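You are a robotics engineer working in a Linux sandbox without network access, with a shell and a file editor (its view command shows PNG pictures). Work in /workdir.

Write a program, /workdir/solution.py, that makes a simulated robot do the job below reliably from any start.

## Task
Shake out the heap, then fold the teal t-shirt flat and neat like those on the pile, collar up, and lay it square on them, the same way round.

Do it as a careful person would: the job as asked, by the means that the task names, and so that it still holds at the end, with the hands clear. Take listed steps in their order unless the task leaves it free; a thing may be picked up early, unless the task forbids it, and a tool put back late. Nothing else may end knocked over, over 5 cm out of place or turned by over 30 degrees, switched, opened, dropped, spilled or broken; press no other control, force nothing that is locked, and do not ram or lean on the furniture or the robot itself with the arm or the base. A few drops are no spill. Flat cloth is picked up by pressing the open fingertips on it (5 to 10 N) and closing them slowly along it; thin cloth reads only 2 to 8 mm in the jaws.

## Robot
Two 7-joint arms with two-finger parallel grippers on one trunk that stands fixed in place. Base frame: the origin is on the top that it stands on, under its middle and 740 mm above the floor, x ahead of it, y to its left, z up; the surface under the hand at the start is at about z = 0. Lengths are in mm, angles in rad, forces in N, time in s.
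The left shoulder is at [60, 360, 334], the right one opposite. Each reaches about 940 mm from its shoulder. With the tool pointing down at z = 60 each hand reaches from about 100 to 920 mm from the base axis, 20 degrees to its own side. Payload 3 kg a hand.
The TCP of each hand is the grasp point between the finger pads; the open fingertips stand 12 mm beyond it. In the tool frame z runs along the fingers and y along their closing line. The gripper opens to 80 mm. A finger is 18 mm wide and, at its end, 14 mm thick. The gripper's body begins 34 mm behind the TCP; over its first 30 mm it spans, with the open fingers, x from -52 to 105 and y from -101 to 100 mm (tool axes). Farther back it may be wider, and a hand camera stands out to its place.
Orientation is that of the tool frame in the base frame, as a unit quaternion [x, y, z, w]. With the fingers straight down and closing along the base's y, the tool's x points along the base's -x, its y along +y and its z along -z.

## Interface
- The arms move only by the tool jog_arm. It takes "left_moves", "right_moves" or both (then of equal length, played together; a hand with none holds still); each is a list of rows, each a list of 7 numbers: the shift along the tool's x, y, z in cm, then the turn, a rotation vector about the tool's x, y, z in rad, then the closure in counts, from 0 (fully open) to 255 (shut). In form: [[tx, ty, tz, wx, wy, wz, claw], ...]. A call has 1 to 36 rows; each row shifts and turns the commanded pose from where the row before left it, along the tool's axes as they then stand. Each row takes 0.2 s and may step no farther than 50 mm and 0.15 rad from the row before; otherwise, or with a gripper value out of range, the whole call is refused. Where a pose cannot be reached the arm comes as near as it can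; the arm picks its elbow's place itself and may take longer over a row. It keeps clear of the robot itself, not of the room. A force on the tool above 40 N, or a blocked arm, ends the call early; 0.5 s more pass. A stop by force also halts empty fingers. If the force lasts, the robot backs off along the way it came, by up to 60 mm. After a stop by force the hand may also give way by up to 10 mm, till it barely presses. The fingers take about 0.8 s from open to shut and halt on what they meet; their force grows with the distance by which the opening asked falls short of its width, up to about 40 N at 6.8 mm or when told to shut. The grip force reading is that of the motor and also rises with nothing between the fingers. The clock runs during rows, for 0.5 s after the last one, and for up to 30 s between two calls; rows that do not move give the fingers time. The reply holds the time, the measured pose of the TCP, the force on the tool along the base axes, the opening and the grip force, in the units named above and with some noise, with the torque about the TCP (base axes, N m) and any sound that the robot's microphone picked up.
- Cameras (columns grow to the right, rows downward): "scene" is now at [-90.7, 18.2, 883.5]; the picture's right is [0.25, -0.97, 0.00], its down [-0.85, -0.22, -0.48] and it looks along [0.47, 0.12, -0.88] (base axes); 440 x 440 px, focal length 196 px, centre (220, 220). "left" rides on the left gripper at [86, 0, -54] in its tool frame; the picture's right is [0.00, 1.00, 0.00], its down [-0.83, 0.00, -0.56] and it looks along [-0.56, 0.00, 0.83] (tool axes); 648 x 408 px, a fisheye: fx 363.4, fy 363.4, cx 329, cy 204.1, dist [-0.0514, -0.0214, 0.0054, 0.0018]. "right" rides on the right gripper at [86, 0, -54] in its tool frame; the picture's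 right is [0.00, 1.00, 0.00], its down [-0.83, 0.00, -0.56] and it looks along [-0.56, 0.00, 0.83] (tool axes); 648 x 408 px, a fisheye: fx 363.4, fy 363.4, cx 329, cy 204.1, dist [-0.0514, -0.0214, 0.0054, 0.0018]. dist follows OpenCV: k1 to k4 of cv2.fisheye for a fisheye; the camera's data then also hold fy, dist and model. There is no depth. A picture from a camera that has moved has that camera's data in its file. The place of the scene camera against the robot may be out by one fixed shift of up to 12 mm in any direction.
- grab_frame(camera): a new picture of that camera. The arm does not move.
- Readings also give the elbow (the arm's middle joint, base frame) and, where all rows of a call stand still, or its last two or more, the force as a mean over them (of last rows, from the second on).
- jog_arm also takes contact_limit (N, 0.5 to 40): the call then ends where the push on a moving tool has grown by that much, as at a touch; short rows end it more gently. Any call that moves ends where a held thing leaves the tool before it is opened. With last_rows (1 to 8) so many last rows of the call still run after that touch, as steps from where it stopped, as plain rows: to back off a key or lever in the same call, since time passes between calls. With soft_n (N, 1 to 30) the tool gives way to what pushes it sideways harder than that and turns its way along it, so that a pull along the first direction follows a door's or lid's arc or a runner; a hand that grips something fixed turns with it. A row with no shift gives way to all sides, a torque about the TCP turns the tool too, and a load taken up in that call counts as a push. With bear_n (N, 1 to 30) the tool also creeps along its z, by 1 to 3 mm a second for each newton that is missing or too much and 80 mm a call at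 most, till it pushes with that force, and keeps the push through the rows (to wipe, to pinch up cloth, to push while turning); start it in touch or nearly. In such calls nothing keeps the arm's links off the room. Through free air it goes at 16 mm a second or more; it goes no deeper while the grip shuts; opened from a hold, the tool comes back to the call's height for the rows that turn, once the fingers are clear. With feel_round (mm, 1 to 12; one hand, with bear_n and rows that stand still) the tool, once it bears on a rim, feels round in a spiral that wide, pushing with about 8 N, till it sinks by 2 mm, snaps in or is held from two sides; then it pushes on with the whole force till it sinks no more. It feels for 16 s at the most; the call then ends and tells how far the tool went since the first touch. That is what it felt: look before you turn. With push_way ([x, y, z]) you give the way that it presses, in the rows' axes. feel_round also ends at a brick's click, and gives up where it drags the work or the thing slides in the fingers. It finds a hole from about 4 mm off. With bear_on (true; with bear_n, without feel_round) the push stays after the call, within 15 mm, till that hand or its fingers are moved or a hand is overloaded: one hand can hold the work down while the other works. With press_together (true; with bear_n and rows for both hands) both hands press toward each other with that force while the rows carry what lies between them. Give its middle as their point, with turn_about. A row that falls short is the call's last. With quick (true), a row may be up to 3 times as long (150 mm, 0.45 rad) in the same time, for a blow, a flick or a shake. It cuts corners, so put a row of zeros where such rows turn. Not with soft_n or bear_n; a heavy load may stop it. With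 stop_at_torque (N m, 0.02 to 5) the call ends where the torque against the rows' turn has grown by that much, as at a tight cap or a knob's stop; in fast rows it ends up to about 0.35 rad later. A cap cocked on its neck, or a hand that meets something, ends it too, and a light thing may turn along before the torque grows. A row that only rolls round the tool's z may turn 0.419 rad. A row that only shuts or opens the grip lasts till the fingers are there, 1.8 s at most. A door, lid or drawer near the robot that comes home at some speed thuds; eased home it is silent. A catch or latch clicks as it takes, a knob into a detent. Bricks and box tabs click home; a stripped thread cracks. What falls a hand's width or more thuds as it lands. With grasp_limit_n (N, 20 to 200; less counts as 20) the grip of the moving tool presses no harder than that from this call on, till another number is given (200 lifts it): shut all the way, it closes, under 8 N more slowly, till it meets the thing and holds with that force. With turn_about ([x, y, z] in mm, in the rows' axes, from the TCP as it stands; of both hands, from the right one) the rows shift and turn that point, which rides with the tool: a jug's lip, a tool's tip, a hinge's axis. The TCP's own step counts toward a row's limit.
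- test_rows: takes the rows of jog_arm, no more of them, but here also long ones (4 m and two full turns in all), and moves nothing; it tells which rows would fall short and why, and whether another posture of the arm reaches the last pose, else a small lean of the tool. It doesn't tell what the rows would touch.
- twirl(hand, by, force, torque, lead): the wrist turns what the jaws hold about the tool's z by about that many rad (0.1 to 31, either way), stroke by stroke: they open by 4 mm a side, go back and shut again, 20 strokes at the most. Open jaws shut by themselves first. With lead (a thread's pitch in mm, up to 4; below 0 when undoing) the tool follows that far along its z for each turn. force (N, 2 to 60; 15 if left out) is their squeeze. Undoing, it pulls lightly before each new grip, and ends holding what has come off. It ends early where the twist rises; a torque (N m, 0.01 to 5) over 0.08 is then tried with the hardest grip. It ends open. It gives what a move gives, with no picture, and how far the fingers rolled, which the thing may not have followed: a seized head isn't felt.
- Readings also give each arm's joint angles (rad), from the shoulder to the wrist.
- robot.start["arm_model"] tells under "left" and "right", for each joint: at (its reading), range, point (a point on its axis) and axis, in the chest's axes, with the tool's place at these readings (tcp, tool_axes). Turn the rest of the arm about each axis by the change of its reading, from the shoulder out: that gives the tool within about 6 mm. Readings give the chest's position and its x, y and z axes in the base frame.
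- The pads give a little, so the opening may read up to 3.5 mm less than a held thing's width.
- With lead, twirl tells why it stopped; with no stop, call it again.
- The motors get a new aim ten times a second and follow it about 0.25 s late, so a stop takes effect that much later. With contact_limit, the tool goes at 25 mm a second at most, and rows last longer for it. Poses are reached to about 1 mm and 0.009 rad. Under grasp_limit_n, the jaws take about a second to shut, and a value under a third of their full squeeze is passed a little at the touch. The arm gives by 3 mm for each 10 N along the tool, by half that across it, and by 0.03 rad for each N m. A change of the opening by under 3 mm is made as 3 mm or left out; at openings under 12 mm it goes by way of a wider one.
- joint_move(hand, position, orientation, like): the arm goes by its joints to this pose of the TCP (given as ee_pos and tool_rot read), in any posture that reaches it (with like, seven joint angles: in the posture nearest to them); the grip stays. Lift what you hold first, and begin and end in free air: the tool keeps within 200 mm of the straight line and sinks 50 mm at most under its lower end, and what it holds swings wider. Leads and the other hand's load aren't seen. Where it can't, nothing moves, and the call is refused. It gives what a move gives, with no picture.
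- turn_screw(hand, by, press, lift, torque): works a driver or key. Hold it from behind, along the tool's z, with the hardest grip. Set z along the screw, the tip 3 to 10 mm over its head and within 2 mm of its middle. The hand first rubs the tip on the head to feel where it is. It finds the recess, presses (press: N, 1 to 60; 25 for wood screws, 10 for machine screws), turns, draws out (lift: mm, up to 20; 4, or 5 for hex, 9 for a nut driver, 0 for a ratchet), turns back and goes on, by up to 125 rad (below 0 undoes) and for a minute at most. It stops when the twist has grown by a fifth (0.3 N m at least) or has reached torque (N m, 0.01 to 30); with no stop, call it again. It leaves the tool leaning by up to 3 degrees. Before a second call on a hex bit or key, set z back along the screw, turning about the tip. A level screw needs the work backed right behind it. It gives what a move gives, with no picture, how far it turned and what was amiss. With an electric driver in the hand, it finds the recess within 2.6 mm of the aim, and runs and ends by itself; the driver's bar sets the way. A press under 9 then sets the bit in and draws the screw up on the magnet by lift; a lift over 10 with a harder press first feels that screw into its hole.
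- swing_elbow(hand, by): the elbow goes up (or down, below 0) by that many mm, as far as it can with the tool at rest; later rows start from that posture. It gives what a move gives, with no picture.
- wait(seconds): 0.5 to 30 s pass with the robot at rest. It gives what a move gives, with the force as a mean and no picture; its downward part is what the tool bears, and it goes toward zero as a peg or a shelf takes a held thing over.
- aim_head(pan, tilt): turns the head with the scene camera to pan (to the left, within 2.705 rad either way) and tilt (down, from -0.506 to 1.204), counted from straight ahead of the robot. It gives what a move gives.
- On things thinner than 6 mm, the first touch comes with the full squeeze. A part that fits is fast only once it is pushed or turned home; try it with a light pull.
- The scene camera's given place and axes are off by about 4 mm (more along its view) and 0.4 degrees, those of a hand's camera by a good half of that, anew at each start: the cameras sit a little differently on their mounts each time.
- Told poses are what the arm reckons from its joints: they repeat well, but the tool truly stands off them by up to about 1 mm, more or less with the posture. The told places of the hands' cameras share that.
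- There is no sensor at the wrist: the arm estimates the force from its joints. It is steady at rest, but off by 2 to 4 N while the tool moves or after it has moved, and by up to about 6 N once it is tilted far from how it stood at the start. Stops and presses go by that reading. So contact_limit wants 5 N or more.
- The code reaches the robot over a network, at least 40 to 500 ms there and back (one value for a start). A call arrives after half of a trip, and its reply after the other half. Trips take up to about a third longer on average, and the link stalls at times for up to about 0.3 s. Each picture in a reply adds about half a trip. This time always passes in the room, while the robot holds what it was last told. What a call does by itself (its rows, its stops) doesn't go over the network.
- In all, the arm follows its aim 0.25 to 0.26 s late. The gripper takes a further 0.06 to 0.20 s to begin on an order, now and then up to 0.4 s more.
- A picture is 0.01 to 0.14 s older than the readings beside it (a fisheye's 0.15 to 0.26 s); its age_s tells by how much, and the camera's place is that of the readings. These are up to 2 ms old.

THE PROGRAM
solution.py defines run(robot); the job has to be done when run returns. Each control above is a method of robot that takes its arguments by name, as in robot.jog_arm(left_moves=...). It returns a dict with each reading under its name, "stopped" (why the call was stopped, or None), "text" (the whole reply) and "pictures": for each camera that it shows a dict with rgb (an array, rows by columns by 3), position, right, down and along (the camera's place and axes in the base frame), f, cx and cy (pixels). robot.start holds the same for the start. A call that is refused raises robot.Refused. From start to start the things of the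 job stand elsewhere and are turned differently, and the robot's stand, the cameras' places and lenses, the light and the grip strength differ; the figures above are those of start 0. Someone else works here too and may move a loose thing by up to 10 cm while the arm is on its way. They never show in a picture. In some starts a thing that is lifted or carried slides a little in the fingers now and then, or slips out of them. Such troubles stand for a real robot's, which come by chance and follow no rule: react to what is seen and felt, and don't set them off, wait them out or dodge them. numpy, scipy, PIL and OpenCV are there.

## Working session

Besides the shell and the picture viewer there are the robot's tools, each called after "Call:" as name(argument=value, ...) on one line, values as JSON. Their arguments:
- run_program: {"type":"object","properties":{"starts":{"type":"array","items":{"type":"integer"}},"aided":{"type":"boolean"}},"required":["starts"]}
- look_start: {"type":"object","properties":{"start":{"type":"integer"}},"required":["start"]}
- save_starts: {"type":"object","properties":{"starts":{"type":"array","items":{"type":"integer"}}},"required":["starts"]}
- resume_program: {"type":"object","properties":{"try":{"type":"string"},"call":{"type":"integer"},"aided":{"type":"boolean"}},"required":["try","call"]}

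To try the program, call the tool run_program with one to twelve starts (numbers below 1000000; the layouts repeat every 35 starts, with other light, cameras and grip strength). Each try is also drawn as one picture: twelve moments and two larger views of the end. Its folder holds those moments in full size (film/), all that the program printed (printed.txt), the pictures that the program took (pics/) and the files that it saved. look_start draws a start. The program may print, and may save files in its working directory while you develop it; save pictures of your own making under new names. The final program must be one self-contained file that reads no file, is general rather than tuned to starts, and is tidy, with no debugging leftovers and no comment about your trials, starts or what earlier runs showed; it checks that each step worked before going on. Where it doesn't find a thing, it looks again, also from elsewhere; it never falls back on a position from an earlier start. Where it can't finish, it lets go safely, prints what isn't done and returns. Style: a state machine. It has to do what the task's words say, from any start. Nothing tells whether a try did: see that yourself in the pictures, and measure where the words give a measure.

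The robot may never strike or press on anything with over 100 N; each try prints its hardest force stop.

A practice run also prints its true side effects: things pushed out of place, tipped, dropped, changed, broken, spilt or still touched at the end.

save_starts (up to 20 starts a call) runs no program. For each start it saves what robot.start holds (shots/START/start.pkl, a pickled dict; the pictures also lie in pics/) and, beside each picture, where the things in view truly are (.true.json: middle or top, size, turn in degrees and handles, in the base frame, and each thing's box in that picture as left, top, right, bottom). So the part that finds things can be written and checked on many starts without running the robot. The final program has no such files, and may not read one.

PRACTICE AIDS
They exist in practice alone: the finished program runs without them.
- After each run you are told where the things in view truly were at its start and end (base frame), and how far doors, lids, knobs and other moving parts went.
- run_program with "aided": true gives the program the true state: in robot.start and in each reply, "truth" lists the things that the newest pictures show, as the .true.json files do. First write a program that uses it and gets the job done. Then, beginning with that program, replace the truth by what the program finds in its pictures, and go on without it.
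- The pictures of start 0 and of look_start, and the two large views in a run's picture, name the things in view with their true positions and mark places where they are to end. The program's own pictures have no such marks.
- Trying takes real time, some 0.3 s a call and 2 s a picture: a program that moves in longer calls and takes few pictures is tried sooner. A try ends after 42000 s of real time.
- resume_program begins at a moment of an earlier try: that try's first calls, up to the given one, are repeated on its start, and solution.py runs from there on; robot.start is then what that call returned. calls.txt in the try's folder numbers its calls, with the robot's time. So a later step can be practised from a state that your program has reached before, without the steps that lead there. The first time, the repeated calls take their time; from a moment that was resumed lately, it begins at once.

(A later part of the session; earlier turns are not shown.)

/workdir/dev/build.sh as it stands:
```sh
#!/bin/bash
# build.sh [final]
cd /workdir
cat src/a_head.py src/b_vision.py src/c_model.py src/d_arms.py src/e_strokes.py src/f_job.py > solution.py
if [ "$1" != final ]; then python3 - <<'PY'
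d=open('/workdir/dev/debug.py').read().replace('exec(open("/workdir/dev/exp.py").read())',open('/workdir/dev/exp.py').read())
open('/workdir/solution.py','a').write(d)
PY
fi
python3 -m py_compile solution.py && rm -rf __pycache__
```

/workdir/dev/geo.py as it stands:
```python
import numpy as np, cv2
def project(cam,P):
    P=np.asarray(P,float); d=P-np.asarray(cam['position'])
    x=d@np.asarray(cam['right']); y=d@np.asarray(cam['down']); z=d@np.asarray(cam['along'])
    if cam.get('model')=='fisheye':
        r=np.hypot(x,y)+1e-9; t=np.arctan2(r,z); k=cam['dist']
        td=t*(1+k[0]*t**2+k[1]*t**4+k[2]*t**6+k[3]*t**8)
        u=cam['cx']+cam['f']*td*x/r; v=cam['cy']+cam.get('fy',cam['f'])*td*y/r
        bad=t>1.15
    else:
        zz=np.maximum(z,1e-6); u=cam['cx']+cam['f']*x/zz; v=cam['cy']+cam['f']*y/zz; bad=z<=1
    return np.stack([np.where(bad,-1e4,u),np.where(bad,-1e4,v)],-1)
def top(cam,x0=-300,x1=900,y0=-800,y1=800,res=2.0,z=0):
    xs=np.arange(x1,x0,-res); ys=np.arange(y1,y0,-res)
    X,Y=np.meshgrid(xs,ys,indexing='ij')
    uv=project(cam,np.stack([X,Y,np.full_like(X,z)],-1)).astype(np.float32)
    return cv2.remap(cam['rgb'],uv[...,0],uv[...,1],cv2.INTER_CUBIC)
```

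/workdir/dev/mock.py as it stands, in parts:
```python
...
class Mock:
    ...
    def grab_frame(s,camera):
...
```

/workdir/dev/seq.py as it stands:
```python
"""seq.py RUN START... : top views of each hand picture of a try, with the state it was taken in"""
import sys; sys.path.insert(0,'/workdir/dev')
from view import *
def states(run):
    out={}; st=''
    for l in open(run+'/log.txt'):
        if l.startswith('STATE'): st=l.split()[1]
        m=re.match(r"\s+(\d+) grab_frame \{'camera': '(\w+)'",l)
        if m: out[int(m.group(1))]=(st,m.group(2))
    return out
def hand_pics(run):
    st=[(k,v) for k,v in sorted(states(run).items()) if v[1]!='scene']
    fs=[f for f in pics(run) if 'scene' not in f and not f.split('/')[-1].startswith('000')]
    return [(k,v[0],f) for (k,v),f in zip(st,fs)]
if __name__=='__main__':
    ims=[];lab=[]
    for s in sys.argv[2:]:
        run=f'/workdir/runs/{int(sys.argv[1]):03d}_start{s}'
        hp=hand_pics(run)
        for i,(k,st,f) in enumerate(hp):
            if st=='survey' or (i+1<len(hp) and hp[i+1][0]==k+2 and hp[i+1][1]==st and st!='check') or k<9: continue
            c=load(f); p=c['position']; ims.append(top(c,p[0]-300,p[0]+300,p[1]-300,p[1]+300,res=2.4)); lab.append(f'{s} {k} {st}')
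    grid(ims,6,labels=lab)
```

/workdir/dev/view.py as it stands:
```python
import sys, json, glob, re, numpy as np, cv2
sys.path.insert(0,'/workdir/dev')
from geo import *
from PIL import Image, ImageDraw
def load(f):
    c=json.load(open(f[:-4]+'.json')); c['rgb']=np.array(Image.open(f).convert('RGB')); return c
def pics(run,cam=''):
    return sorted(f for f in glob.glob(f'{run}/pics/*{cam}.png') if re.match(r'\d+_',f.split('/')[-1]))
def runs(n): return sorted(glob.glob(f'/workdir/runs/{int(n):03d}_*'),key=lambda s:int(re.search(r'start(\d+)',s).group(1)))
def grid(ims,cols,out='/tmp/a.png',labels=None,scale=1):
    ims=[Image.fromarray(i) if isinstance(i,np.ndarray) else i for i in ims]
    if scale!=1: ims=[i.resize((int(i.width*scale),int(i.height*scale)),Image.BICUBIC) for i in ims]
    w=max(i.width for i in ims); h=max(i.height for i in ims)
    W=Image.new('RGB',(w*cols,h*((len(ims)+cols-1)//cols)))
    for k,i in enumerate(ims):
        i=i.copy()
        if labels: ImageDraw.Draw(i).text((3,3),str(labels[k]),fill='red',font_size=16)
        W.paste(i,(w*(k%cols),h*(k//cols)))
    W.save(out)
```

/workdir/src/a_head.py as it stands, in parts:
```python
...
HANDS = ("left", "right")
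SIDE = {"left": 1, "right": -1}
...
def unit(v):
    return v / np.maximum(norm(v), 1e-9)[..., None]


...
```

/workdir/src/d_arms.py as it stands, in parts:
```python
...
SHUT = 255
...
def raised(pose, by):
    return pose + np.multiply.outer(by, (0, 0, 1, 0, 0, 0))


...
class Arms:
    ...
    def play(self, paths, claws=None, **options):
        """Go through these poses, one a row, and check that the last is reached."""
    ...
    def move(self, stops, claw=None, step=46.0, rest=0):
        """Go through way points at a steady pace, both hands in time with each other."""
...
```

View /tmp/a.png

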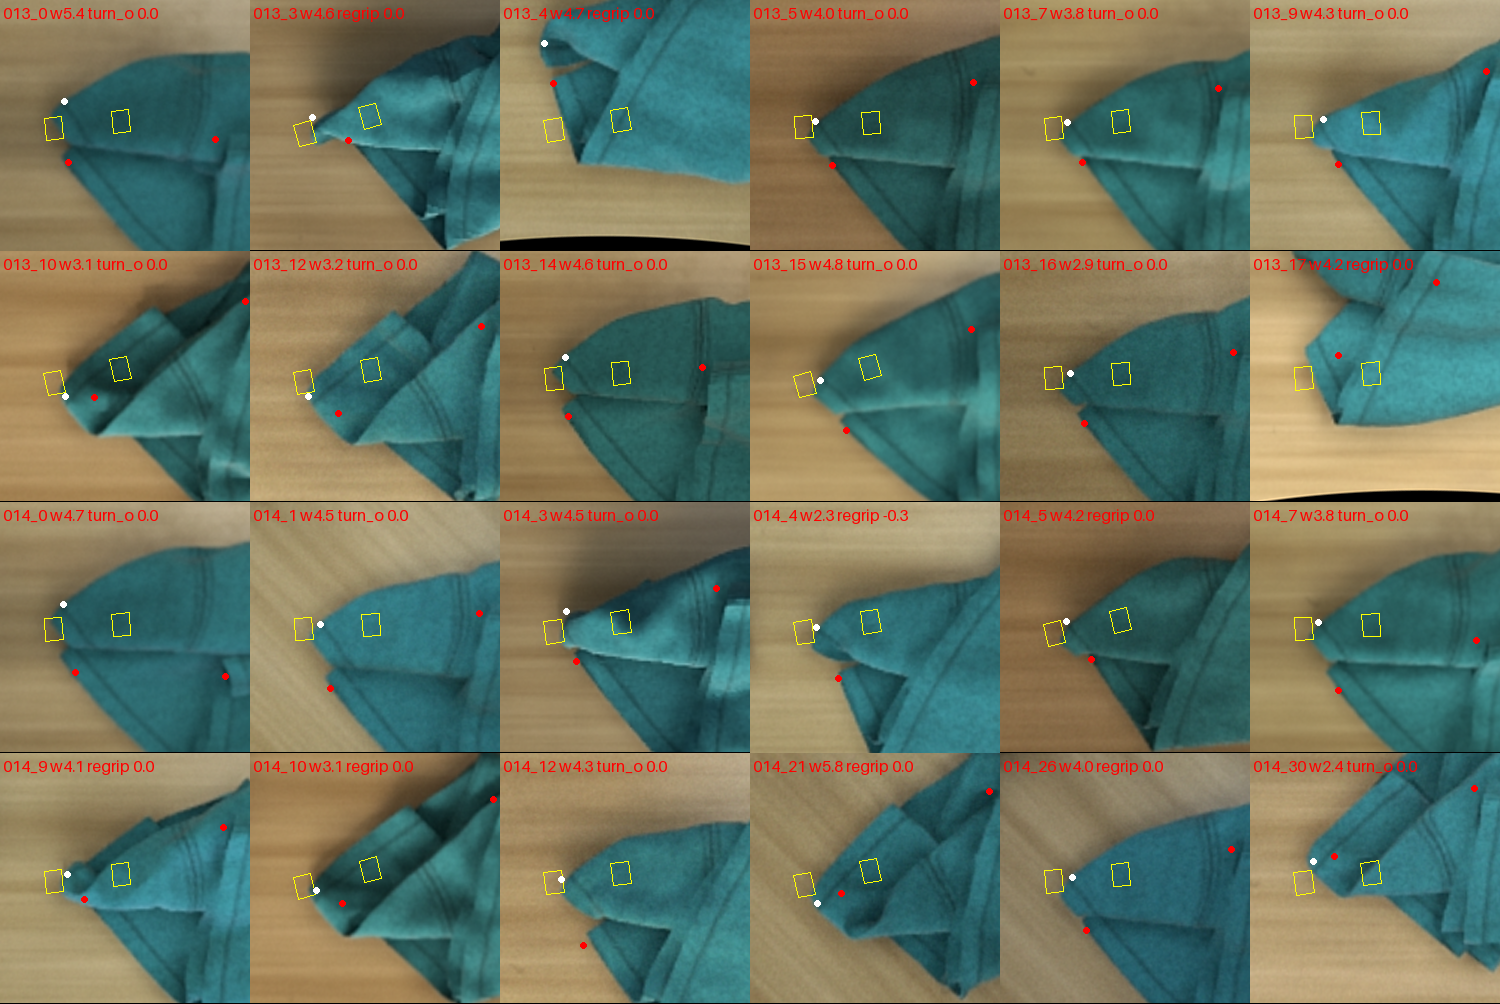

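```bash
cd /workdir && for r in runs/012_* runs/013_*; do awk -v r=$r '/^STATE/{p=($2=="fold_half")} p&&/hold/{print r, $0} p&&/TROUBLE/{print prev; print $0} {prev=$0}' $r/log.txt | sed -e 's/array//g; s/  */ /g' | cut -c1-330; done
```

```text
runs/012_start0 hold [30.52] {'left': ([219.8 , 60.82, 24. , -2.28, -0.35, 0. ]), 'right': ([200.55, -89.03, 24. , 1.26, 0. , -0. ])}
runs/012_start12 hold [21.38] {'left': ([222.67, 91.53, 24. , -2.02, 0. , 0. ]), 'right': ([159.37, -33.14, 24. , 0.72, -0.17, -0. ])}
runs/012_start14 hold [35.03] {'left': ([257.69, 85.05, 24. , -1.54, -0.17, 0. ]), 'right': ([247.52, -61.57, 24. , 1.6 , -0.17, -0. ])}
 67 jog 3 real 8 t 201.8 stopped in row 3 (left hand): the arm was blocked (arm near the other arm); the commanded pose is now the measured one ('l', [259, 85, 55], 42.0, [2, 0, -2], 'q', [0.3, 0.2, 0.7, 2.9, 0.4, -0.1, -1.0]) ('r', [248, -61, 54], 42.0, [2, 0, 1], 'q', [1.4, 0.2, -0.2, 2.7, 1.4, 0.1, -1.8]) 
TROUBLE stopped in row 3 (left hand): the arm was blocked (arm near the other arm); the commanded pose is now the measured one
runs/012_start14 hold [35.15] {'left': ([257.62, 88.15, 24. , -1.55, -0.17, 0. ]), 'right': ([247.58, -58.32, 24. , 1.6 , -0.17, -0. ])}
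 76 jog 3 real 2 t 226.1 stopped in row 3 (right hand): the arm was blocked; the commanded pose is now the measured one ('l', [259, 91, 59], 42.0, [2, 0, -2], 'q', [0.2, 0.2, 0.8, 2.9, 0.8, -0.1, -1.3]) ('r', [246, -60, 60], 42.0, [1, -2, 1], 'q', [0.6, 0.2, 0.5, 2.8, 1.0, -0.0, -1.4]) {'the left forearm leant on something, up t
TROUBLE stopped in row 3 (right hand): the arm was blocked; the commanded pose is now the measured one
runs/012_start14 hold [35.11] {'left': ([258.61, 88.22, 24. , -1.55, -0.17, 0. ]), 'right': ([248.53, -58.23, 24. , 1.59, -0.17, -0. ])}
 85 jog 3 real 2 t 246.9 stopped in row 3 (left hand): the arm was blocked (arm near the other arm); the commanded pose is now the measured one ('l', [259, 89, 83], 42.0, [2, 1, -2], 'q', [0.2, 0.1, 0.8, 2.9, 0.9, 0.0, -1.3]) ('r', [248, -59, 82], 42.0, [2, 0, 0], 'q', [0.7, 0.1, 0.4, 2.9, 0.8, 0.1, -1.2]) 
TROUBLE stopped in row 3 (left hand): the arm was blocked (arm near the other arm); the commanded pose is now the measured one
runs/012_start15 hold [6.69] {'left': ([253.98, 162.44, 24. , -1.75, 0. , 0. ]), 'right': ([209.94, 24.23, 24. , 1.39, -0.17, -0. ])}
 64 jog 3 real 8 t 197.7 ('l', [254, 163, 49], 41.6, [0, -1, 1], 'q', [-1.3, -0.2, 2.5, 3.0, 1.2, 0.1, -1.8]) ('r', [210, 23, 32], 41.8, [0, 0, 2], 'q', [1.0, 0.4, 0.1, 2.7, -0.2, -0.1, -0.1]) {'left hand out of reach, approached as far as the arm can': 'row 3 (row 3: the arm would meet the other arm; short by 16.0 mm and 0.0 ra
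TROUBLE a hand fell short of its way
runs/012_start15 hold [10.37] {'left': ([254.62, 157.92, 24. , -1.75, 0. , 0. ]), 'right': ([211.86, 21.83, 24. , 1.39, -0.17, -0. ])}
 71 jog 3 real 8 t 217.4 ('l', [255, 158, 49], 41.6, [0, 0, 2], 'q', [-1.3, -0.2, 2.4, 2.9, 1.1, 0.1, -1.7]) ('r', [212, 20, 32], 42.0, [-1, -1, 1], 'q', [1.1, 0.4, 0.0, 2.7, -0.3, -0.1, 0.0]) {'left hand out of reach, approached as far as the arm can': 'row 3 (row 3: the arm would meet the other arm; short by 16.0 mm and 0.0 ra
TROUBLE a hand fell short of its way
runs/012_start15 hold [9.78] {'left': ([255.35, 159.46, 24. , -1.76, 0. , 0. ]), 'right': ([210.6 , 21.43, 24. , 1.38, -0.17, -0. ])}
 80 jog 3 real 8 t 240.2 ('l', [256, 158, 49], 41.6, [0, -1, 2], 'q', [-1.4, -0.2, 2.5, 2.9, 1.1, 0.1, -1.8]) ('r', [211, 21, 32], 42.0, [-1, -1, 0], 'q', [1.1, 0.4, -0.0, 2.7, -0.6, -0.1, 0.3]) {'left hand out of reach, approached as far as the arm can': 'row 3 (row 3: the arm would meet the other arm; short by 16.0 mm and 0.0 
TROUBLE a hand fell short of its way
runs/012_start16 hold [35.12] {'left': ([240.53, 97.92, 24. , -1.62, 0. , 0. ]), 'right': ([232.53, -40.22, 24. , 1.53, -0.35, -0. ])}
runs/012_start17 hold [37.05] {'left': ([279.58, 118.71, 24. , -1.87, 0. , 0. ]), 'right': ([248.11, -43.58, 24. , 1.27, -0.17, -0. ])}
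runs/012_start3 hold [35.14] {'left': ([242.37, 68.81, 24. , -1.58, -0.17, 0. ]), 'right': ([246.37, -83.23, 24. , 1.57, -0.17, -0. ])}
runs/012_start4 hold [27.65] {'left': ([ 255.44, -233.41, 24. , -1.19, -0.35, 0. ]), 'right': ([ 324.8 , -347.8 , 24. , 2.35, -0.35, -0. ])}
runs/013_start10 hold [-3.61] {'left': ([ 249.74, -261.05, 19. , -0.82, -0.35, 0. ]), 'right': ([ 322.81, -320.19, 19. , 2.73, -0.35, 0. ])}
runs/013_start12 hold [39.36] {'right': ([ 479.1 , -307.68, 19. , 0.47, 0. , 0. ])}
runs/013_start14 hold [10.92] {'left': ([228.89, 70.57, 19. , -1.47, -0.17, 0. ]), 'right': ([202.9 , -49.51, 19. , 1.67, -0.17, 0. ])}
 63 jog 3 real 5 t 212.0 ('l', [230, 71, 44], 42.0, [2, 1, -2], 'q', [0.5, 0.3, 0.6, 3.0, 0.3, -0.2, -0.8]) ('r', [203, -50, 25], 41.6, [1, -1, 2], 'q', [0.4, 0.5, 0.8, 2.8, 1.1, -0.3, -1.6]) {'left hand out of reach, approached as far as the arm can': 'row 3 (row 3: the arm would meet the other arm; short by 20.0 mm and 0.0 rad
TROUBLE a hand fell short of its way
runs/013_start14 hold [7.68] {'left': ([229.89, 72.58, 19. , -1.47, 0. , 0. ]), 'right': ([205.88, -47.3 , 19. , 2.07, -0.35, 0. ])}
 72 jog 3 real 2 t 239.2 ('l', [230, 73, 64], 41.6, [1, -1, -2], 'q', [0.6, 0.1, 0.3, 2.9, -0.2, 0.1, -0.3]) ('r', [206, -50, 53], 42.0, [1, -2, 1], 'q', [-0.0, 0.5, 1.2, 2.8, 1.3, -0.1, -2.3]) {'left hand out of reach, approached as far as the arm can': 'row 2 (row 2: the arm would meet the other arm; short by 11.0 mm and 0.0 r
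TROUBLE a hand fell short of its way
runs/013_start14 hold [5.29] {'left': ([227.89, 71.58, 19. , -1.87, -0.17, 0. ]), 'right': ([205.88, -46.28, 19. , 1.27, -0.17, 0. ])}
runs/013_start15 hold [37.13] {'right': ([212.64, 94.89, 19. , 1.17, 0.2 , 0. ])}
runs/013_start17 hold [39.75] {'left': ([248.74, -45.58, 19. , -1.53, 0. , 0. ])}
runs/013_start5 hold [39.78] {'left': ([251.37, -61.07, 19. , -1.4 , 0. , 0. ])}
runs/013_start7 hold [14.39] {'left': ([240.73, 64.64, 19. , -1.75, -0.17, 0. ]), 'right': ([226.75, -51.29, 19. , 1.39, -0.17, 0. ])}
 61 jog 3 real 2 t 180.8 stopped in row 2 (left hand): the arm was blocked (arm near the other arm); the commanded pose is now the measured one ('l', [242, 64, 96], 41.5, [0, -1, 0], 'q', [0.5, -0.0, 0.7, 2.9, 0.8, 0.1, -1.4]) ('r', [228, -50, 97], 42.0, [0, 1, 0], 'q', [0.8, 0.0, 0.4, 2.9, 0.6, 0.0, -0.8]) 
TROUBLE stopped in row 2 (left hand): the arm was blocked (arm near the other arm); the commanded pose is now the measured one
runs/013_start7 hold [12.26] {'left': ([238.8 , 63.05, 19. , -2.15, -0.35, 0. ]), 'right': ([224.79, -53.02, 19. , 1.39, 0. , 0. ])}
runs/013_start9 hold [33.97] {'left': ([ 244.84, -280.03, 19. , -0.67, 0.2 , 0. ])}
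```

```bash
cd /workdir && cat dev/kin.py; python3 -c "
import pickle
s=pickle.load(open('shots/0/start.pkl','rb'))
print([k for k in s]); m=s['arm_model']
import pprint; pprint.pprint(m['left'],width=200)"
```

```text
import numpy as np, pickle
from scipy.spatial.transform import Rotation as Rot
M=pickle.load(open('/workdir/shots/0/start.pkl','rb'))['arm_model']
CH=np.array([0,0,334.])
def rod(a,t):
    K=np.array([[0,-a[2],a[1]],[a[2],0,-a[0]],[-a[1],a[0],0]]); return np.eye(3)+np.sin(t)*K+(1-np.cos(t))*K@K
def fk(h,q):
    m=M[h]; R=np.eye(3); t=np.zeros(3); P=[];A=[]
    for i in range(7):
        a=np.array(m['axis'][i]); a/=np.linalg.norm(a); p=np.array(m['point'][i])
        P.append(R@p+t+CH); A.append(R@a)
        Ri=rod(a,q[i]-m['at'][i]); t=R@(p-Ri@p)+t; R=R@Ri
    return R@np.array(m['tcp'])+t+CH, R@np.array(m['tool_axes']).T, np.array(P), np.array(A)
def ik(h,p,R,q=None,it=80):
    m=M[h]; lo,hi=np.array(m['range']).T
    q=np.array(m['at'] if q is None else q,float)
    for _ in range(it):
        x,Q,P,A=fk(h,q)
        e=np.r_[(p-x)/500,Rot.from_matrix(R.as_matrix()@Q.T).as_rotvec()]
        if np.linalg.norm(e)<1e-3: break
        J=np.vstack([np.cross(A,x-P).T/500,A.T])
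        e=e*min(1,0.3/np.linalg.norm(e))
        dq=J.T@np.linalg.solve(J@J.T+1e-3*np.eye(6),e)
        N=np.eye(7)-np.linalg.pinv(J)@J; g=np.zeros(7); g[2]=-0.3*q[2]; g[4]=-0.1*q[4]; dq=dq+N@g
        bad=((q+dq<lo)|(q+dq>hi))
        if bad.any():
            J[:,bad]=0; dq=J.T@np.linalg.solve(J@J.T+1e-3*np.eye(6),e)
        q=np.clip(q+dq,lo,hi)
    x,Q,P,A=fk(h,q)
    return q,np.linalg.norm(p-x),Rot.from_matrix(R.as_matrix()@Q.T).magnitude()
['stopped', 'text', 'time', 'left_ee_pos', 'left_tool_rot', 'left_force', 'left_torque', 'left_width', 'left_grip_force', 'left_joint angles', 'left_elbow', 'right_ee_pos', 'right_tool_rot', 'right_force', 'right_torque', 'right_width', 'right_grip_force', 'right_joint angles', 'right_elbow', 'chest position', 'chest axes', 'head pan, tilt', 'pictures', 'arm_model']
{'at': [-0.18378, -0.34139, 0.01571, 2.52654, 0.00628, 0.95592, -0.17279],
 'axis': [[0.0, 0.0, -1.0], [-0.1827, 0.9832, 0.0], [0.3292, 0.0612, -0.9423], [-0.1682, 0.9857, 0.0053], [-0.805, -0.1404, 0.5764], [-0.1717, 0.9851, 0.0001], [-0.0004, -0.0002, 1.0]],
 'point': [[60.0, 360.0, 0.0], [60.0, 360.0, 0.0], [-44.0, 340.7, 297.8], [32.6, 353.6, 325.4], [388.7, 415.2, 171.5], [388.7, 415.2, 171.5], [475.4, 430.3, 64.5]],
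 'range': [[-2.86234, 2.86234], [-1.72788, 1.72788], [-2.86234, 2.86234], [0.10472, 3.03687], [-2.86234, 2.86234], [-0.57596, 3.12414], [-3.64774, 2.07694]],
 'slides': [False, False, False, False, False, False, False],
 'tcp': [475.5, 430.3, -35.5],
 'tool_axes': [[-1.0, 0.0001, -0.0004], [0.0001, 1.0, 0.0002], [0.0004, 0.0002, -1.0]]}
```

```bash
cd /workdir && cp -r src /tmp/src_014 && cp dev/exp.py /tmp/exp_014.py && for s in 4 5 9 10 21 26; do echo $s $(grep -A4 -m1 "STATE spread" runs/014_start$s/log.txt | grep jog | head -1 | cut -c1-200); done
cat > dev/exp.py <<'EOF'
def setup(job):
    def test():
        a = job.arms; a.claw = dict(left=SHUT, right=SHUT); r = job.robot
        def pic(): r.grab_frame(camera="scene")
        def both(f): return {h: f(a.pose[h], h) for h in HANDS}
        pic()
        a.move(both(lambda p, h: (p + (-60, 0, 90, 0, 0, 0))[None]), rest=3); pic()
        for _ in range(2):
            with contextlib.suppress(FellShort):
                a.play(both(lambda p, h: raised(p, np.array([-110, 0, -110, 0, 0, 0, 0, 0]))), quick=True)
            pic()
        line = unit(a.pose["left"][:3] - a.pose["right"][:3])
        a.move(both(lambda p, h: (p + np.r_[SIDE[h] * 25 * line, 0, 0, 0])[None]), rest=3); pic()
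        with contextlib.suppress(FellShort):
            a.play(both(lambda p, h: p + np.outer([-100, 0, -100, 0, 0, 0, 0, 0], (1, 0, 0, 0, 0, 0))), quick=True)
        pic()
    return test
EOF
dev/build.sh
```

```text
4 22 jog 15 real 58 t 62.1 ('l', [686, 94, 377], 2.5, [2, -3, 0], 'q', [0.3, 0.3, 0.1, 1.7, -0.0, 1.0, 0.7]) ('r', [734, -322, 381], 3.1, [-2, 5, -2], 'q', [0.2, 0.3, -0.2, 1.7, 0.1, 1.0, -3.2])
5 22 jog 15 real 84 t 72.5 ('l', [689, 157, 378], 4.2, [0, -4, -3], 'q', [0.2, 0.2, 0.1, 1.7, -0.0, 1.1, 0.3]) ('r', [630, -258, 380], 3.6, [-1, 4, 0], 'q', [0.2, 0.3, -0.1, 1.5, 0.2, 1.7, -2.8])
9 22 jog 14 real 65 t 61.0 ('l', [653, 159, 378], 4.1, [1, -6, 0], 'q', [0.2, 0.2, 0.1, 1.7, -0.0, 1.3, 0.4]) ('r', [666, -257, 381], 3.6, [-2, 5, 1], 'q', [0.3, 0.5, -0.2, 1.3, 0.1, 1.8, -3.0])
10 22 jog 14 real 51 t 60.9 ('l', [629, 171, 376], 3.1, [1, -2, 1], 'q', [0.2, 0.1, 0.1, 1.8, -0.0, 1.2, 0.6]) ('r', [690, -244, 382], 2.8, [0, 3, -1], 'q', [0.3, 0.4, -0.2, 1.4, 0.1, 1.5, -3.0])
21 31 jog 16 real 64 t 102.4 ('l', [707, 206, 377], 6.1, [-3, -4, 0], 'q', [0.5, 0.3, -0.3, 1.7, 0.1, 1.1, -0.2]) ('r', [536, -176, 381], 2.9, [1, 2, -1], 'q', [0.2, -0.2, 0.1, 2.1, 0.0, 1.2, 0.9])
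26 22 jog 21 real 76 t 66.1 ('l', [878, 167, 377], 4.0, [-4, -5, 0], 'q', [0.1, 0.7, 0.2, 1.2, -0.2, 0.7, -0.3]) ('r', [579, -125, 380], 3.5, [3, 2, -1], 'q', [0.1, 0.0, 0.3, 1.9, -0.0, 1.2, 1.2])
```

```bash
cd /workdir && for r in runs/013_* runs/014_*; do echo $r $(grep -A4 -m1 "STATE spread" $r/log.txt | grep jog | head -1 | sed -e "s/'q', \[[^]]*\]//g" | cut -c25-200) $(awk '/^STATE spread/{f=1} f&&/^STATE/{n++; if(n==3){print $2; exit}}' $r/log.txt); done
```

```text
runs/013_start0 74.6 ('l', [711, 135, 378], 4.0, [-5, -9, 0], ) ('r', [537, -234, 382], 4.9, [3, 8, 0], ) turn_over
runs/013_start10 0.2 ('l', [531, 187, 378], 3.1, [2, -4, 1], ) ('r', [706, -193, 380], 3.1, [-2, 4, 0], ) turn_over
runs/013_start12 4.2 ('l', [671, 104, 378], 3.2, [0, -2, 0], ) ('r', [444, -249, 381], 2.5, [2, 3, 0], ) turn_over
runs/013_start14 80.4 ('l', [714, 196, 377], 4.8, [0, -7, -4], ) ('r', [619, -206, 381], 4.4, [1, 5, 0], ) turn_over
runs/013_start15 78.3 ('l', [693, 140, 378], 5.0, [-3, -7, 1], ) ('r', [506, -232, 381], 4.4, [2, 5, 1], ) turn_over
runs/013_start16 3.2 ('l', [715, 197, 377], 3.0, [-4, -5, 0], ) ('r', [617, -207, 381], 5.1, [2, 7, 0], ) turn_over
runs/013_start17 4.3 ('l', [682, 209, 377], 4.2, [2, 0, -1], ) ('r', [706, -210, 379], 2.3, [0, 2, 0], ) regrip
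runs/013_start3 5.3 ('l', [669, 186, 377], 4.5, [-1, -2, 0], ) ('r', [625, -230, 381], 3.8, [1, 2, 2], ) regrip
runs/013_start4 7.7 ('l', [575, 110, 378], 4.7, [1, -6, -2], ) ('r', [714, -275, 381], 3.2, [-3, 6, -1], ) regrip
runs/013_start5 76.3 ('l', [629, 174, 377], 4.2, [2, -6, 1], ) ('r', [686, -239, 382], 3.9, [-1, 6, 0], ) turn_over
runs/013_start7 69.1 ('l', [614, 227, 376], 3.8, [1, -6, -1], ) ('r', [728, -174, 380], 4.6, [-1, 6, -1], ) turn_over
runs/013_start9 3.2 ('l', [553, 193, 377], 4.3, [1, -5, -1], ) ('r', [708, -195, 381], 3.8, [-2, 5, -1], ) turn_over
runs/014_start0 1.2 ('l', [757, -86, 376], 4.7, [-6, -6, 0], ) ('r', [419, -314, 381], 4.7, [6, 4, -1], ) turn_over
runs/014_start1 03.0 ('l', [713, 46, 378], 3.5, [-4, -5, 1], ) ('r', [455, -280, 381], 3.8, [3, 5, -1], ) turn_over
runs/014_start10 0.9 ('l', [629, 171, 376], 3.1, [1, -2, 1], ) ('r', [690, -244, 382], 2.8, [0, 3, -1], ) regrip
runs/014_start12 4.0 ('l', [664, -205, 378], 4.3, [-6, 2, 0], ) ('r', [249, -237, 380], 2.5, [4, -2, 0], ) turn_over
runs/014_start21 02.4 ('l', [707, 206, 377], 6.1, [-3, -4, 0], ) ('r', [536, -176, 381], 2.9, [1, 2, -1], ) regrip
runs/014_start26 6.1 ('l', [878, 167, 377], 4.0, [-4, -5, 0], ) ('r', [579, -125, 380], 3.5, [3, 2, -1], ) regrip
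runs/014_start3 1.3 ('l', [668, 182, 378], 4.5, [0, -4, 1], ) ('r', [605, -229, 382], 2.9, [1, 5, -1], ) turn_over
runs/014_start30 5.7 ('l', [513, 199, 377], 2.2, [1, -2, 0], ) ('r', [660, -196, 381], 2.4, [-2, 2, 0], ) turn_over
runs/014_start4 2.1 ('l', [686, 94, 377], 2.5, [2, -3, 0], ) ('r', [734, -322, 381], 3.1, [-2, 5, -2], ) regrip
runs/014_start5 2.5 ('l', [689, 157, 378], 4.2, [0, -4, -3], ) ('r', [630, -258, 380], 3.6, [-1, 4, 0], ) regrip
runs/014_start7 3.7 ('l', [600, 228, 377], 3.8, [2, -5, 0], ) ('r', [731, -168, 380], 4.6, [-4, 5, -1], ) turn_over
runs/014_start9 1.0 ('l', [653, 159, 378], 4.1, [1, -6, 0], ) ('r', [666, -257, 381], 3.6, [-2, 5, 1], ) regrip
```

Call:
resume_program(try="014_start5", call=22, aided=true)

```text
start 5: the program ran to its end; ended at 88 s after 11 calls; force stops 0; side effects: shirt is still touched; picture: runs/015_start5/film.png
truly, at the start (base frame, mm): teal t-shirt middle [373.0, 26.0, 32.0], its own corners (two of the hem, then the upper outer ends) [[449.0, 3.0, 1.0], [378.0, 20.0, 1.0], [360.0, 136.0, 1.0], [398.0, -65.0, 1.0]], the middle of its top edge [302.0, 76.0, 5.0], 21% lying open; folded teal t-shirt middle [435.0, 383.0, 40.0], turned 103.0 degrees; folded teal t-shirt middle [424.0, 371.0, 19.0], turned 100.0 degrees; shirt board middle [442.0, 380.0, 5.0], turned 102.0 degrees
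truly, at the end (base frame, mm): teal t-shirt middle [578.0, -84.0, 389.0], its own corners (two of the hem, then the upper outer ends) [[527.0, -249.0, 212.0], [583.0, 44.0, 197.0], [644.0, 176.0, 451.0], [565.0, -274.0, 452.0]], the middle of its top edge [614.0, -60.0, 381.0], 21% lying open
test
```

Call:
resume_program(try="014_start9", call=22, aided=true)

```text
start 9: the program ran to its end; ended at 73 s after 11 calls; force stops 0; side effects: shirt is still touched; picture: runs/016_start9/film.png
truly, at the start (base frame, mm): teal t-shirt middle [397.0, -38.0, 32.0], its own corners (two of the hem, then the upper outer ends) [[476.0, -31.0, 1.0], [404.0, -42.0, 1.0], [344.0, 58.0, 1.0], [455.0, -113.0, 1.0]], the middle of its top edge [313.0, -19.0, 5.0], 20% lying open; folded teal t-shirt middle [448.0, 287.0, 40.0], turned 80.0 degrees; folded teal t-shirt middle [438.0, 289.0, 19.0], turned 78.0 degrees; shirt board middle [454.0, 281.0, 5.0], turned 79.0 degrees
truly, at the end (base frame, mm): teal t-shirt middle [587.0, -81.0, 388.0], its own corners (two of the hem, then the upper outer ends) [[581.0, -251.0, 210.0], [592.0, 43.0, 188.0], [594.0, 180.0, 457.0], [604.0, -266.0, 455.0]], the middle of its top edge [621.0, -40.0, 396.0], 19% lying open
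test
```

```bash
cd /workdir; ls -d runs/01[5-9]*; ls -la --time-style=full-iso runs/01[5-9]*/log.txt runs/01[5-9]*/job_000.pkl
```

```text
runs/015_start5
runs/016_start9
-rw-r--r-- 1 agent agent  243 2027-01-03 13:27:46.167733208 +0000 runs/015_start5/job_000.pkl
-rw-r--r-- 1 agent agent 1261 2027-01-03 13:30:15.276678597 +0000 runs/015_start5/log.txt
-rw-r--r-- 1 agent agent  243 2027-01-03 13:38:34.130190106 +0000 runs/016_start9/job_000.pkl
-rw-r--r-- 1 agent agent 1293 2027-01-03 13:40:53.008705496 +0000 runs/016_start9/log.txt
```

```bash
cd /workdir && python3 - <<'EOF'
import sys; sys.path.insert(0,'dev')
from view import *
ims=[]
for r in ('015_start5','016_start9'):
    fs=pics('runs/'+r,'scene'); print([f.split('/')[-1] for f in fs])
    for f in fs[-6:]:
        ims.append(Image.open(f).convert('RGB').crop((120,20,360,260)))
grid(ims,6,scale=1.3)
EOF
grep -o "own_corners.*" runs/015_start5/log.txt | head; grep jog runs/015_start5/log.txt | cut -c1-150
```

```text
['032_scene.png', '034_scene.png', '036_scene.png', '038_scene.png', '040_scene.png', '042_scene.png']
['032_scene.png', '034_scene.png', '036_scene.png', '038_scene.png', '040_scene.png', '042_scene.png']
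   2 jog 6 real 19 t 75.3  ('l', [628, 156, 467], 4.0, [0, -5, -1], 'q', [0.2, 0.0, 0.1, 1.7, -0.0, 1.3, 0.3]) ('r', [570, -258, 471], 3.6, [0, 4, 1],
   4 jog 8 real 24 t 78.4  ('l', [628, 156, 467], 4.0, [2, -5, 0], 'q', [0.2, 0.0, 0.1, 1.7, -0.0, 1.2, 0.3]) ('r', [570, -258, 470], 3.6, [-1, 3, 0],
   6 jog 8 real 25 t 81.7  ('l', [629, 156, 468], 4.0, [1, -5, -1], 'q', [0.2, 0.0, 0.1, 1.7, -0.0, 1.3, 0.3]) ('r', [570, -258, 471], 3.6, [0, 3, 0],
   8 jog 4 real 22 t 84.0  ('l', [631, 177, 468], 4.3, [0, -15, -2], 'q', [0.2, 0.0, 0.1, 1.7, 0.0, 1.2, 0.3]) ('r', [567, -279, 472], 4.2, [3, 14, 0]
   10 jog 8 real 32 t 87.3  ('l', [630, 177, 467], 4.3, [-2, -11, 0], 'q', [0.2, 0.0, 0.1, 1.7, 0.0, 1.2, 0.3]) ('r', [567, -279, 471], 4.2, [0, 12, 1
```

View /tmp/a.png

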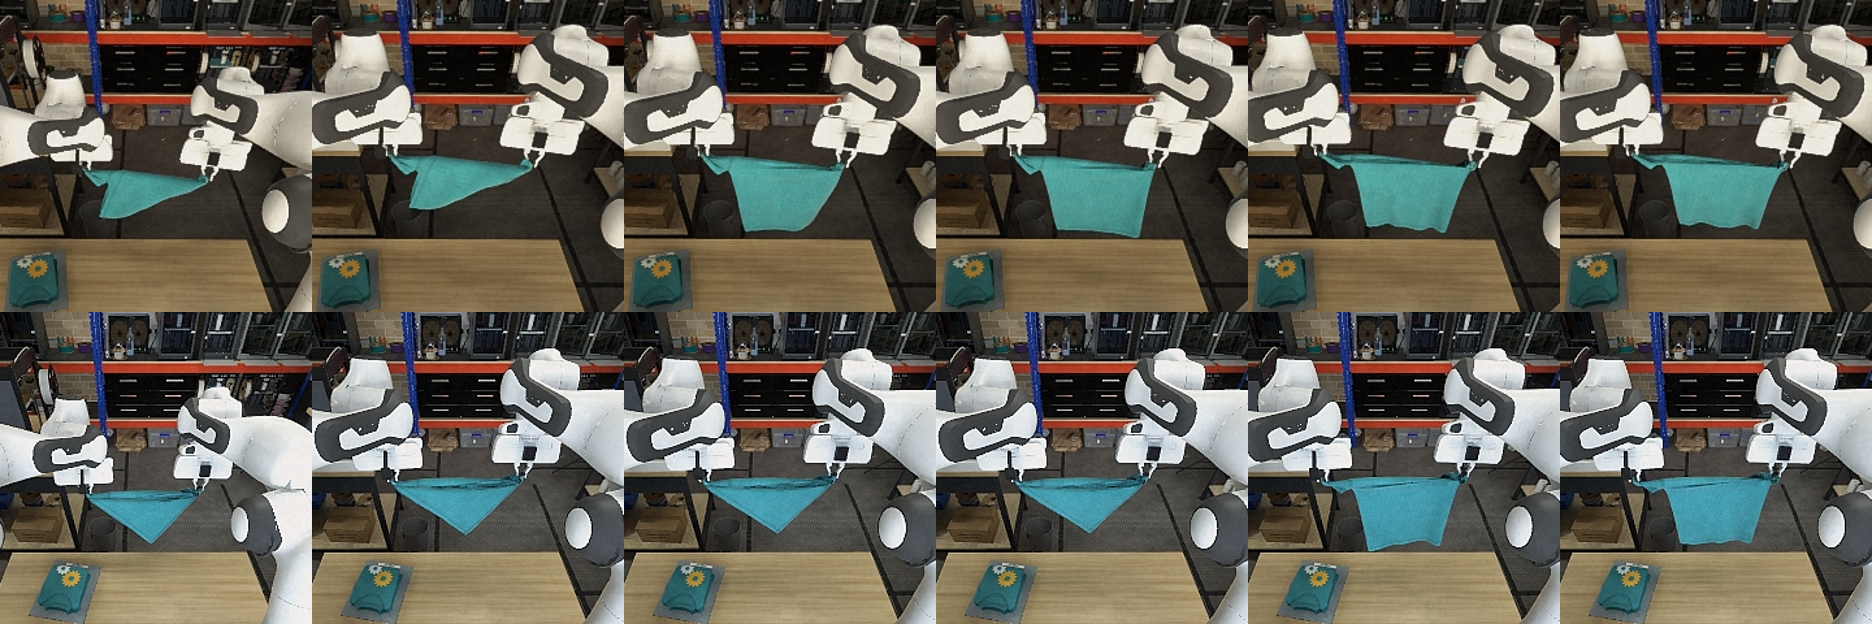

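```bash
cd /workdir && python3 dev/seq.py 014 1 21 26 30; grep -E "STATE|TROUBLE|search|chose|hold|short by" runs/014_start26/log.txt | sed -e 's/array//g; s/  */ /g' | cut -c1-420 | sed -n 1,48p
```

```text
STATE survey call 0 t 0.0 real 0
 search [212.07 45.26 -0.8 ] -6.1 cpu 7.4
STATE pick_up call 5 t 8.0 real 40
 hold [38.78] {'right': ([ 299.38, -106.48, 16. , 2.54, 0. , 0. ])}
STATE shake call 11 t 29.8 real 149
 search [380. 80. -1.57] 36.0 cpu 0.9
 hold [38.82] {'right': ([380. , 80. , 610. , 0. , -0.14, -0.19])}
STATE take_far_tip call 15 t 44.5 real 373
 hold [37.97] {'left': ([379.82, 25.38, 18. , 0.09, 0. , 0. ]), 'right': ([ 379.9, -319.3, 130.6, 0. , 0. , 0. ])}
STATE spread call 21 t 60.5 real 607
 search [709.74 39.6 2.34] 26.8 cpu 0.8
 hold [37.88] {'left': ([603.84, 104.45, 323. , -0.27, 0. , 0. ]), 'right': ([ 470.1 , -248.79, 323. , -0.36, 0. , 0. ])}
STATE assess call 25 t 72.2 real 755
STATE regrip call 29 t 79.8 real 761
 hold [28.] {'left': ([631.52, 411.87, 16. , -0.11, 0. , 0. ]), 'right': ([539.74, 20.62, 16. , 1.41, -0.35, 0. ])}
STATE spread call 33 t 95.3 real 909
 search [710.6 35.64 2.36] 27.6 cpu 0.8
 hold [39.51] {'left': ([745.67, 308.67, 323. , -0.36, -0.17, -0.05]), 'right': ([557.64, -57.23, 323. , 1.16, 0. , 0. ])}
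STATE assess call 37 t 106.1 real 1031
STATE regrip call 40 t 114.2 real 1040
STATE turn_over call 40 t 114.2 real 1040
 search [436.98 307.37 -0.8 ] -67.0 cpu 5.5
 hold [-59.79] {'left': ([616.73, 404.88, 16. , -1.08, 0. , 0. ]), 'right': ([745.54, 163.58, 16. , 4.42, 0.4 , 0. ])}
STATE pick_up call 40 t 114.2 real 1046
 41 jog 4 real 4 t 122.8 ('l', [719, 254, 394], 80.1, [1, 0, -3], 'q', [0.0, 0.9, 0.2, 0.5, 0.1, 2.1, 0.6]) ('r', [341, -540, 380], 79.9, [0, 2, 1], 'q', [-0.6, -0.7, -0.0, 2.6, -0.0, 1.3, -0.3]) {'left hand out of reach, approached as far as the arm can': 'row 3 (row 3: the arm is stretched; short by 20.0 mm and 0.0 rad)'}
TROUBLE a hand fell short of its way
STATE recover call 41 t 122.8 real 1051
STATE pick_up call 45 t 130.1 real 1055
 46 jog 11 real 2 t 133.5 ('l', [726, 334, 394], 80.1, [1, -1, 1], 'q', [-0.1, 0.9, 0.3, 0.4, -0.0, 2.2, 0.5]) ('r', [340, -540, 380], 79.9, [1, 2, 0], 'q', [-0.6, -0.7, 0.0, 2.6, 0.0, 1.3, -0.3]) {'left hand out of reach, approached as far as the arm can': 'row 11 (row 11: the arm is stretched; short by 35.0 mm and 0.035 rad)'}
TROUBLE a hand fell short of its way
STATE recover call 46 t 133.5 real 1058
STATE pick_up call 50 t 140.7 real 1063
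 51 jog 11 real 3 t 144.8 ('l', [726, 337, 394], 80.1, [0, 0, 0], 'q', [-0.1, 0.9, 0.3, 0.5, -0.0, 2.1, 0.5]) ('r', [340, -540, 380], 79.9, [1, 1, 1], 'q', [-0.6, -0.7, 0.0, 2.6, 0.0, 1.3, -0.3]) {'left hand out of reach, approached as far as the arm can': 'row 11 (row 11: the arm is stretched; short by 35.0 mm and 0.035 rad)'}
TROUBLE a hand fell short of its way
STATE recover call 51 t 144.8 real 1065
STATE pick_up call 55 t 151.8 real 1070
 56 jog 11 real 2 t 155.2 ('l', [726, 338, 393], 80.1, [0, -3, -1], 'q', [-0.1, 0.9, 0.3, 0.4, -0.0, 2.2, 0.5]) ('r', [340, -540, 380], 79.9, [1, 2, 1], 'q', [-0.6, -0.7, 0.0, 2.6, 0.0, 1.3, -0.3]) {'left hand out of reach, approached as far as the arm can': 'row 11 (row 11: the arm is stretched; short by 37.0 mm and 0.035 rad)'}
TROUBLE a hand fell short of its way
STATE recover call 56 t 155.2 real 1072
```

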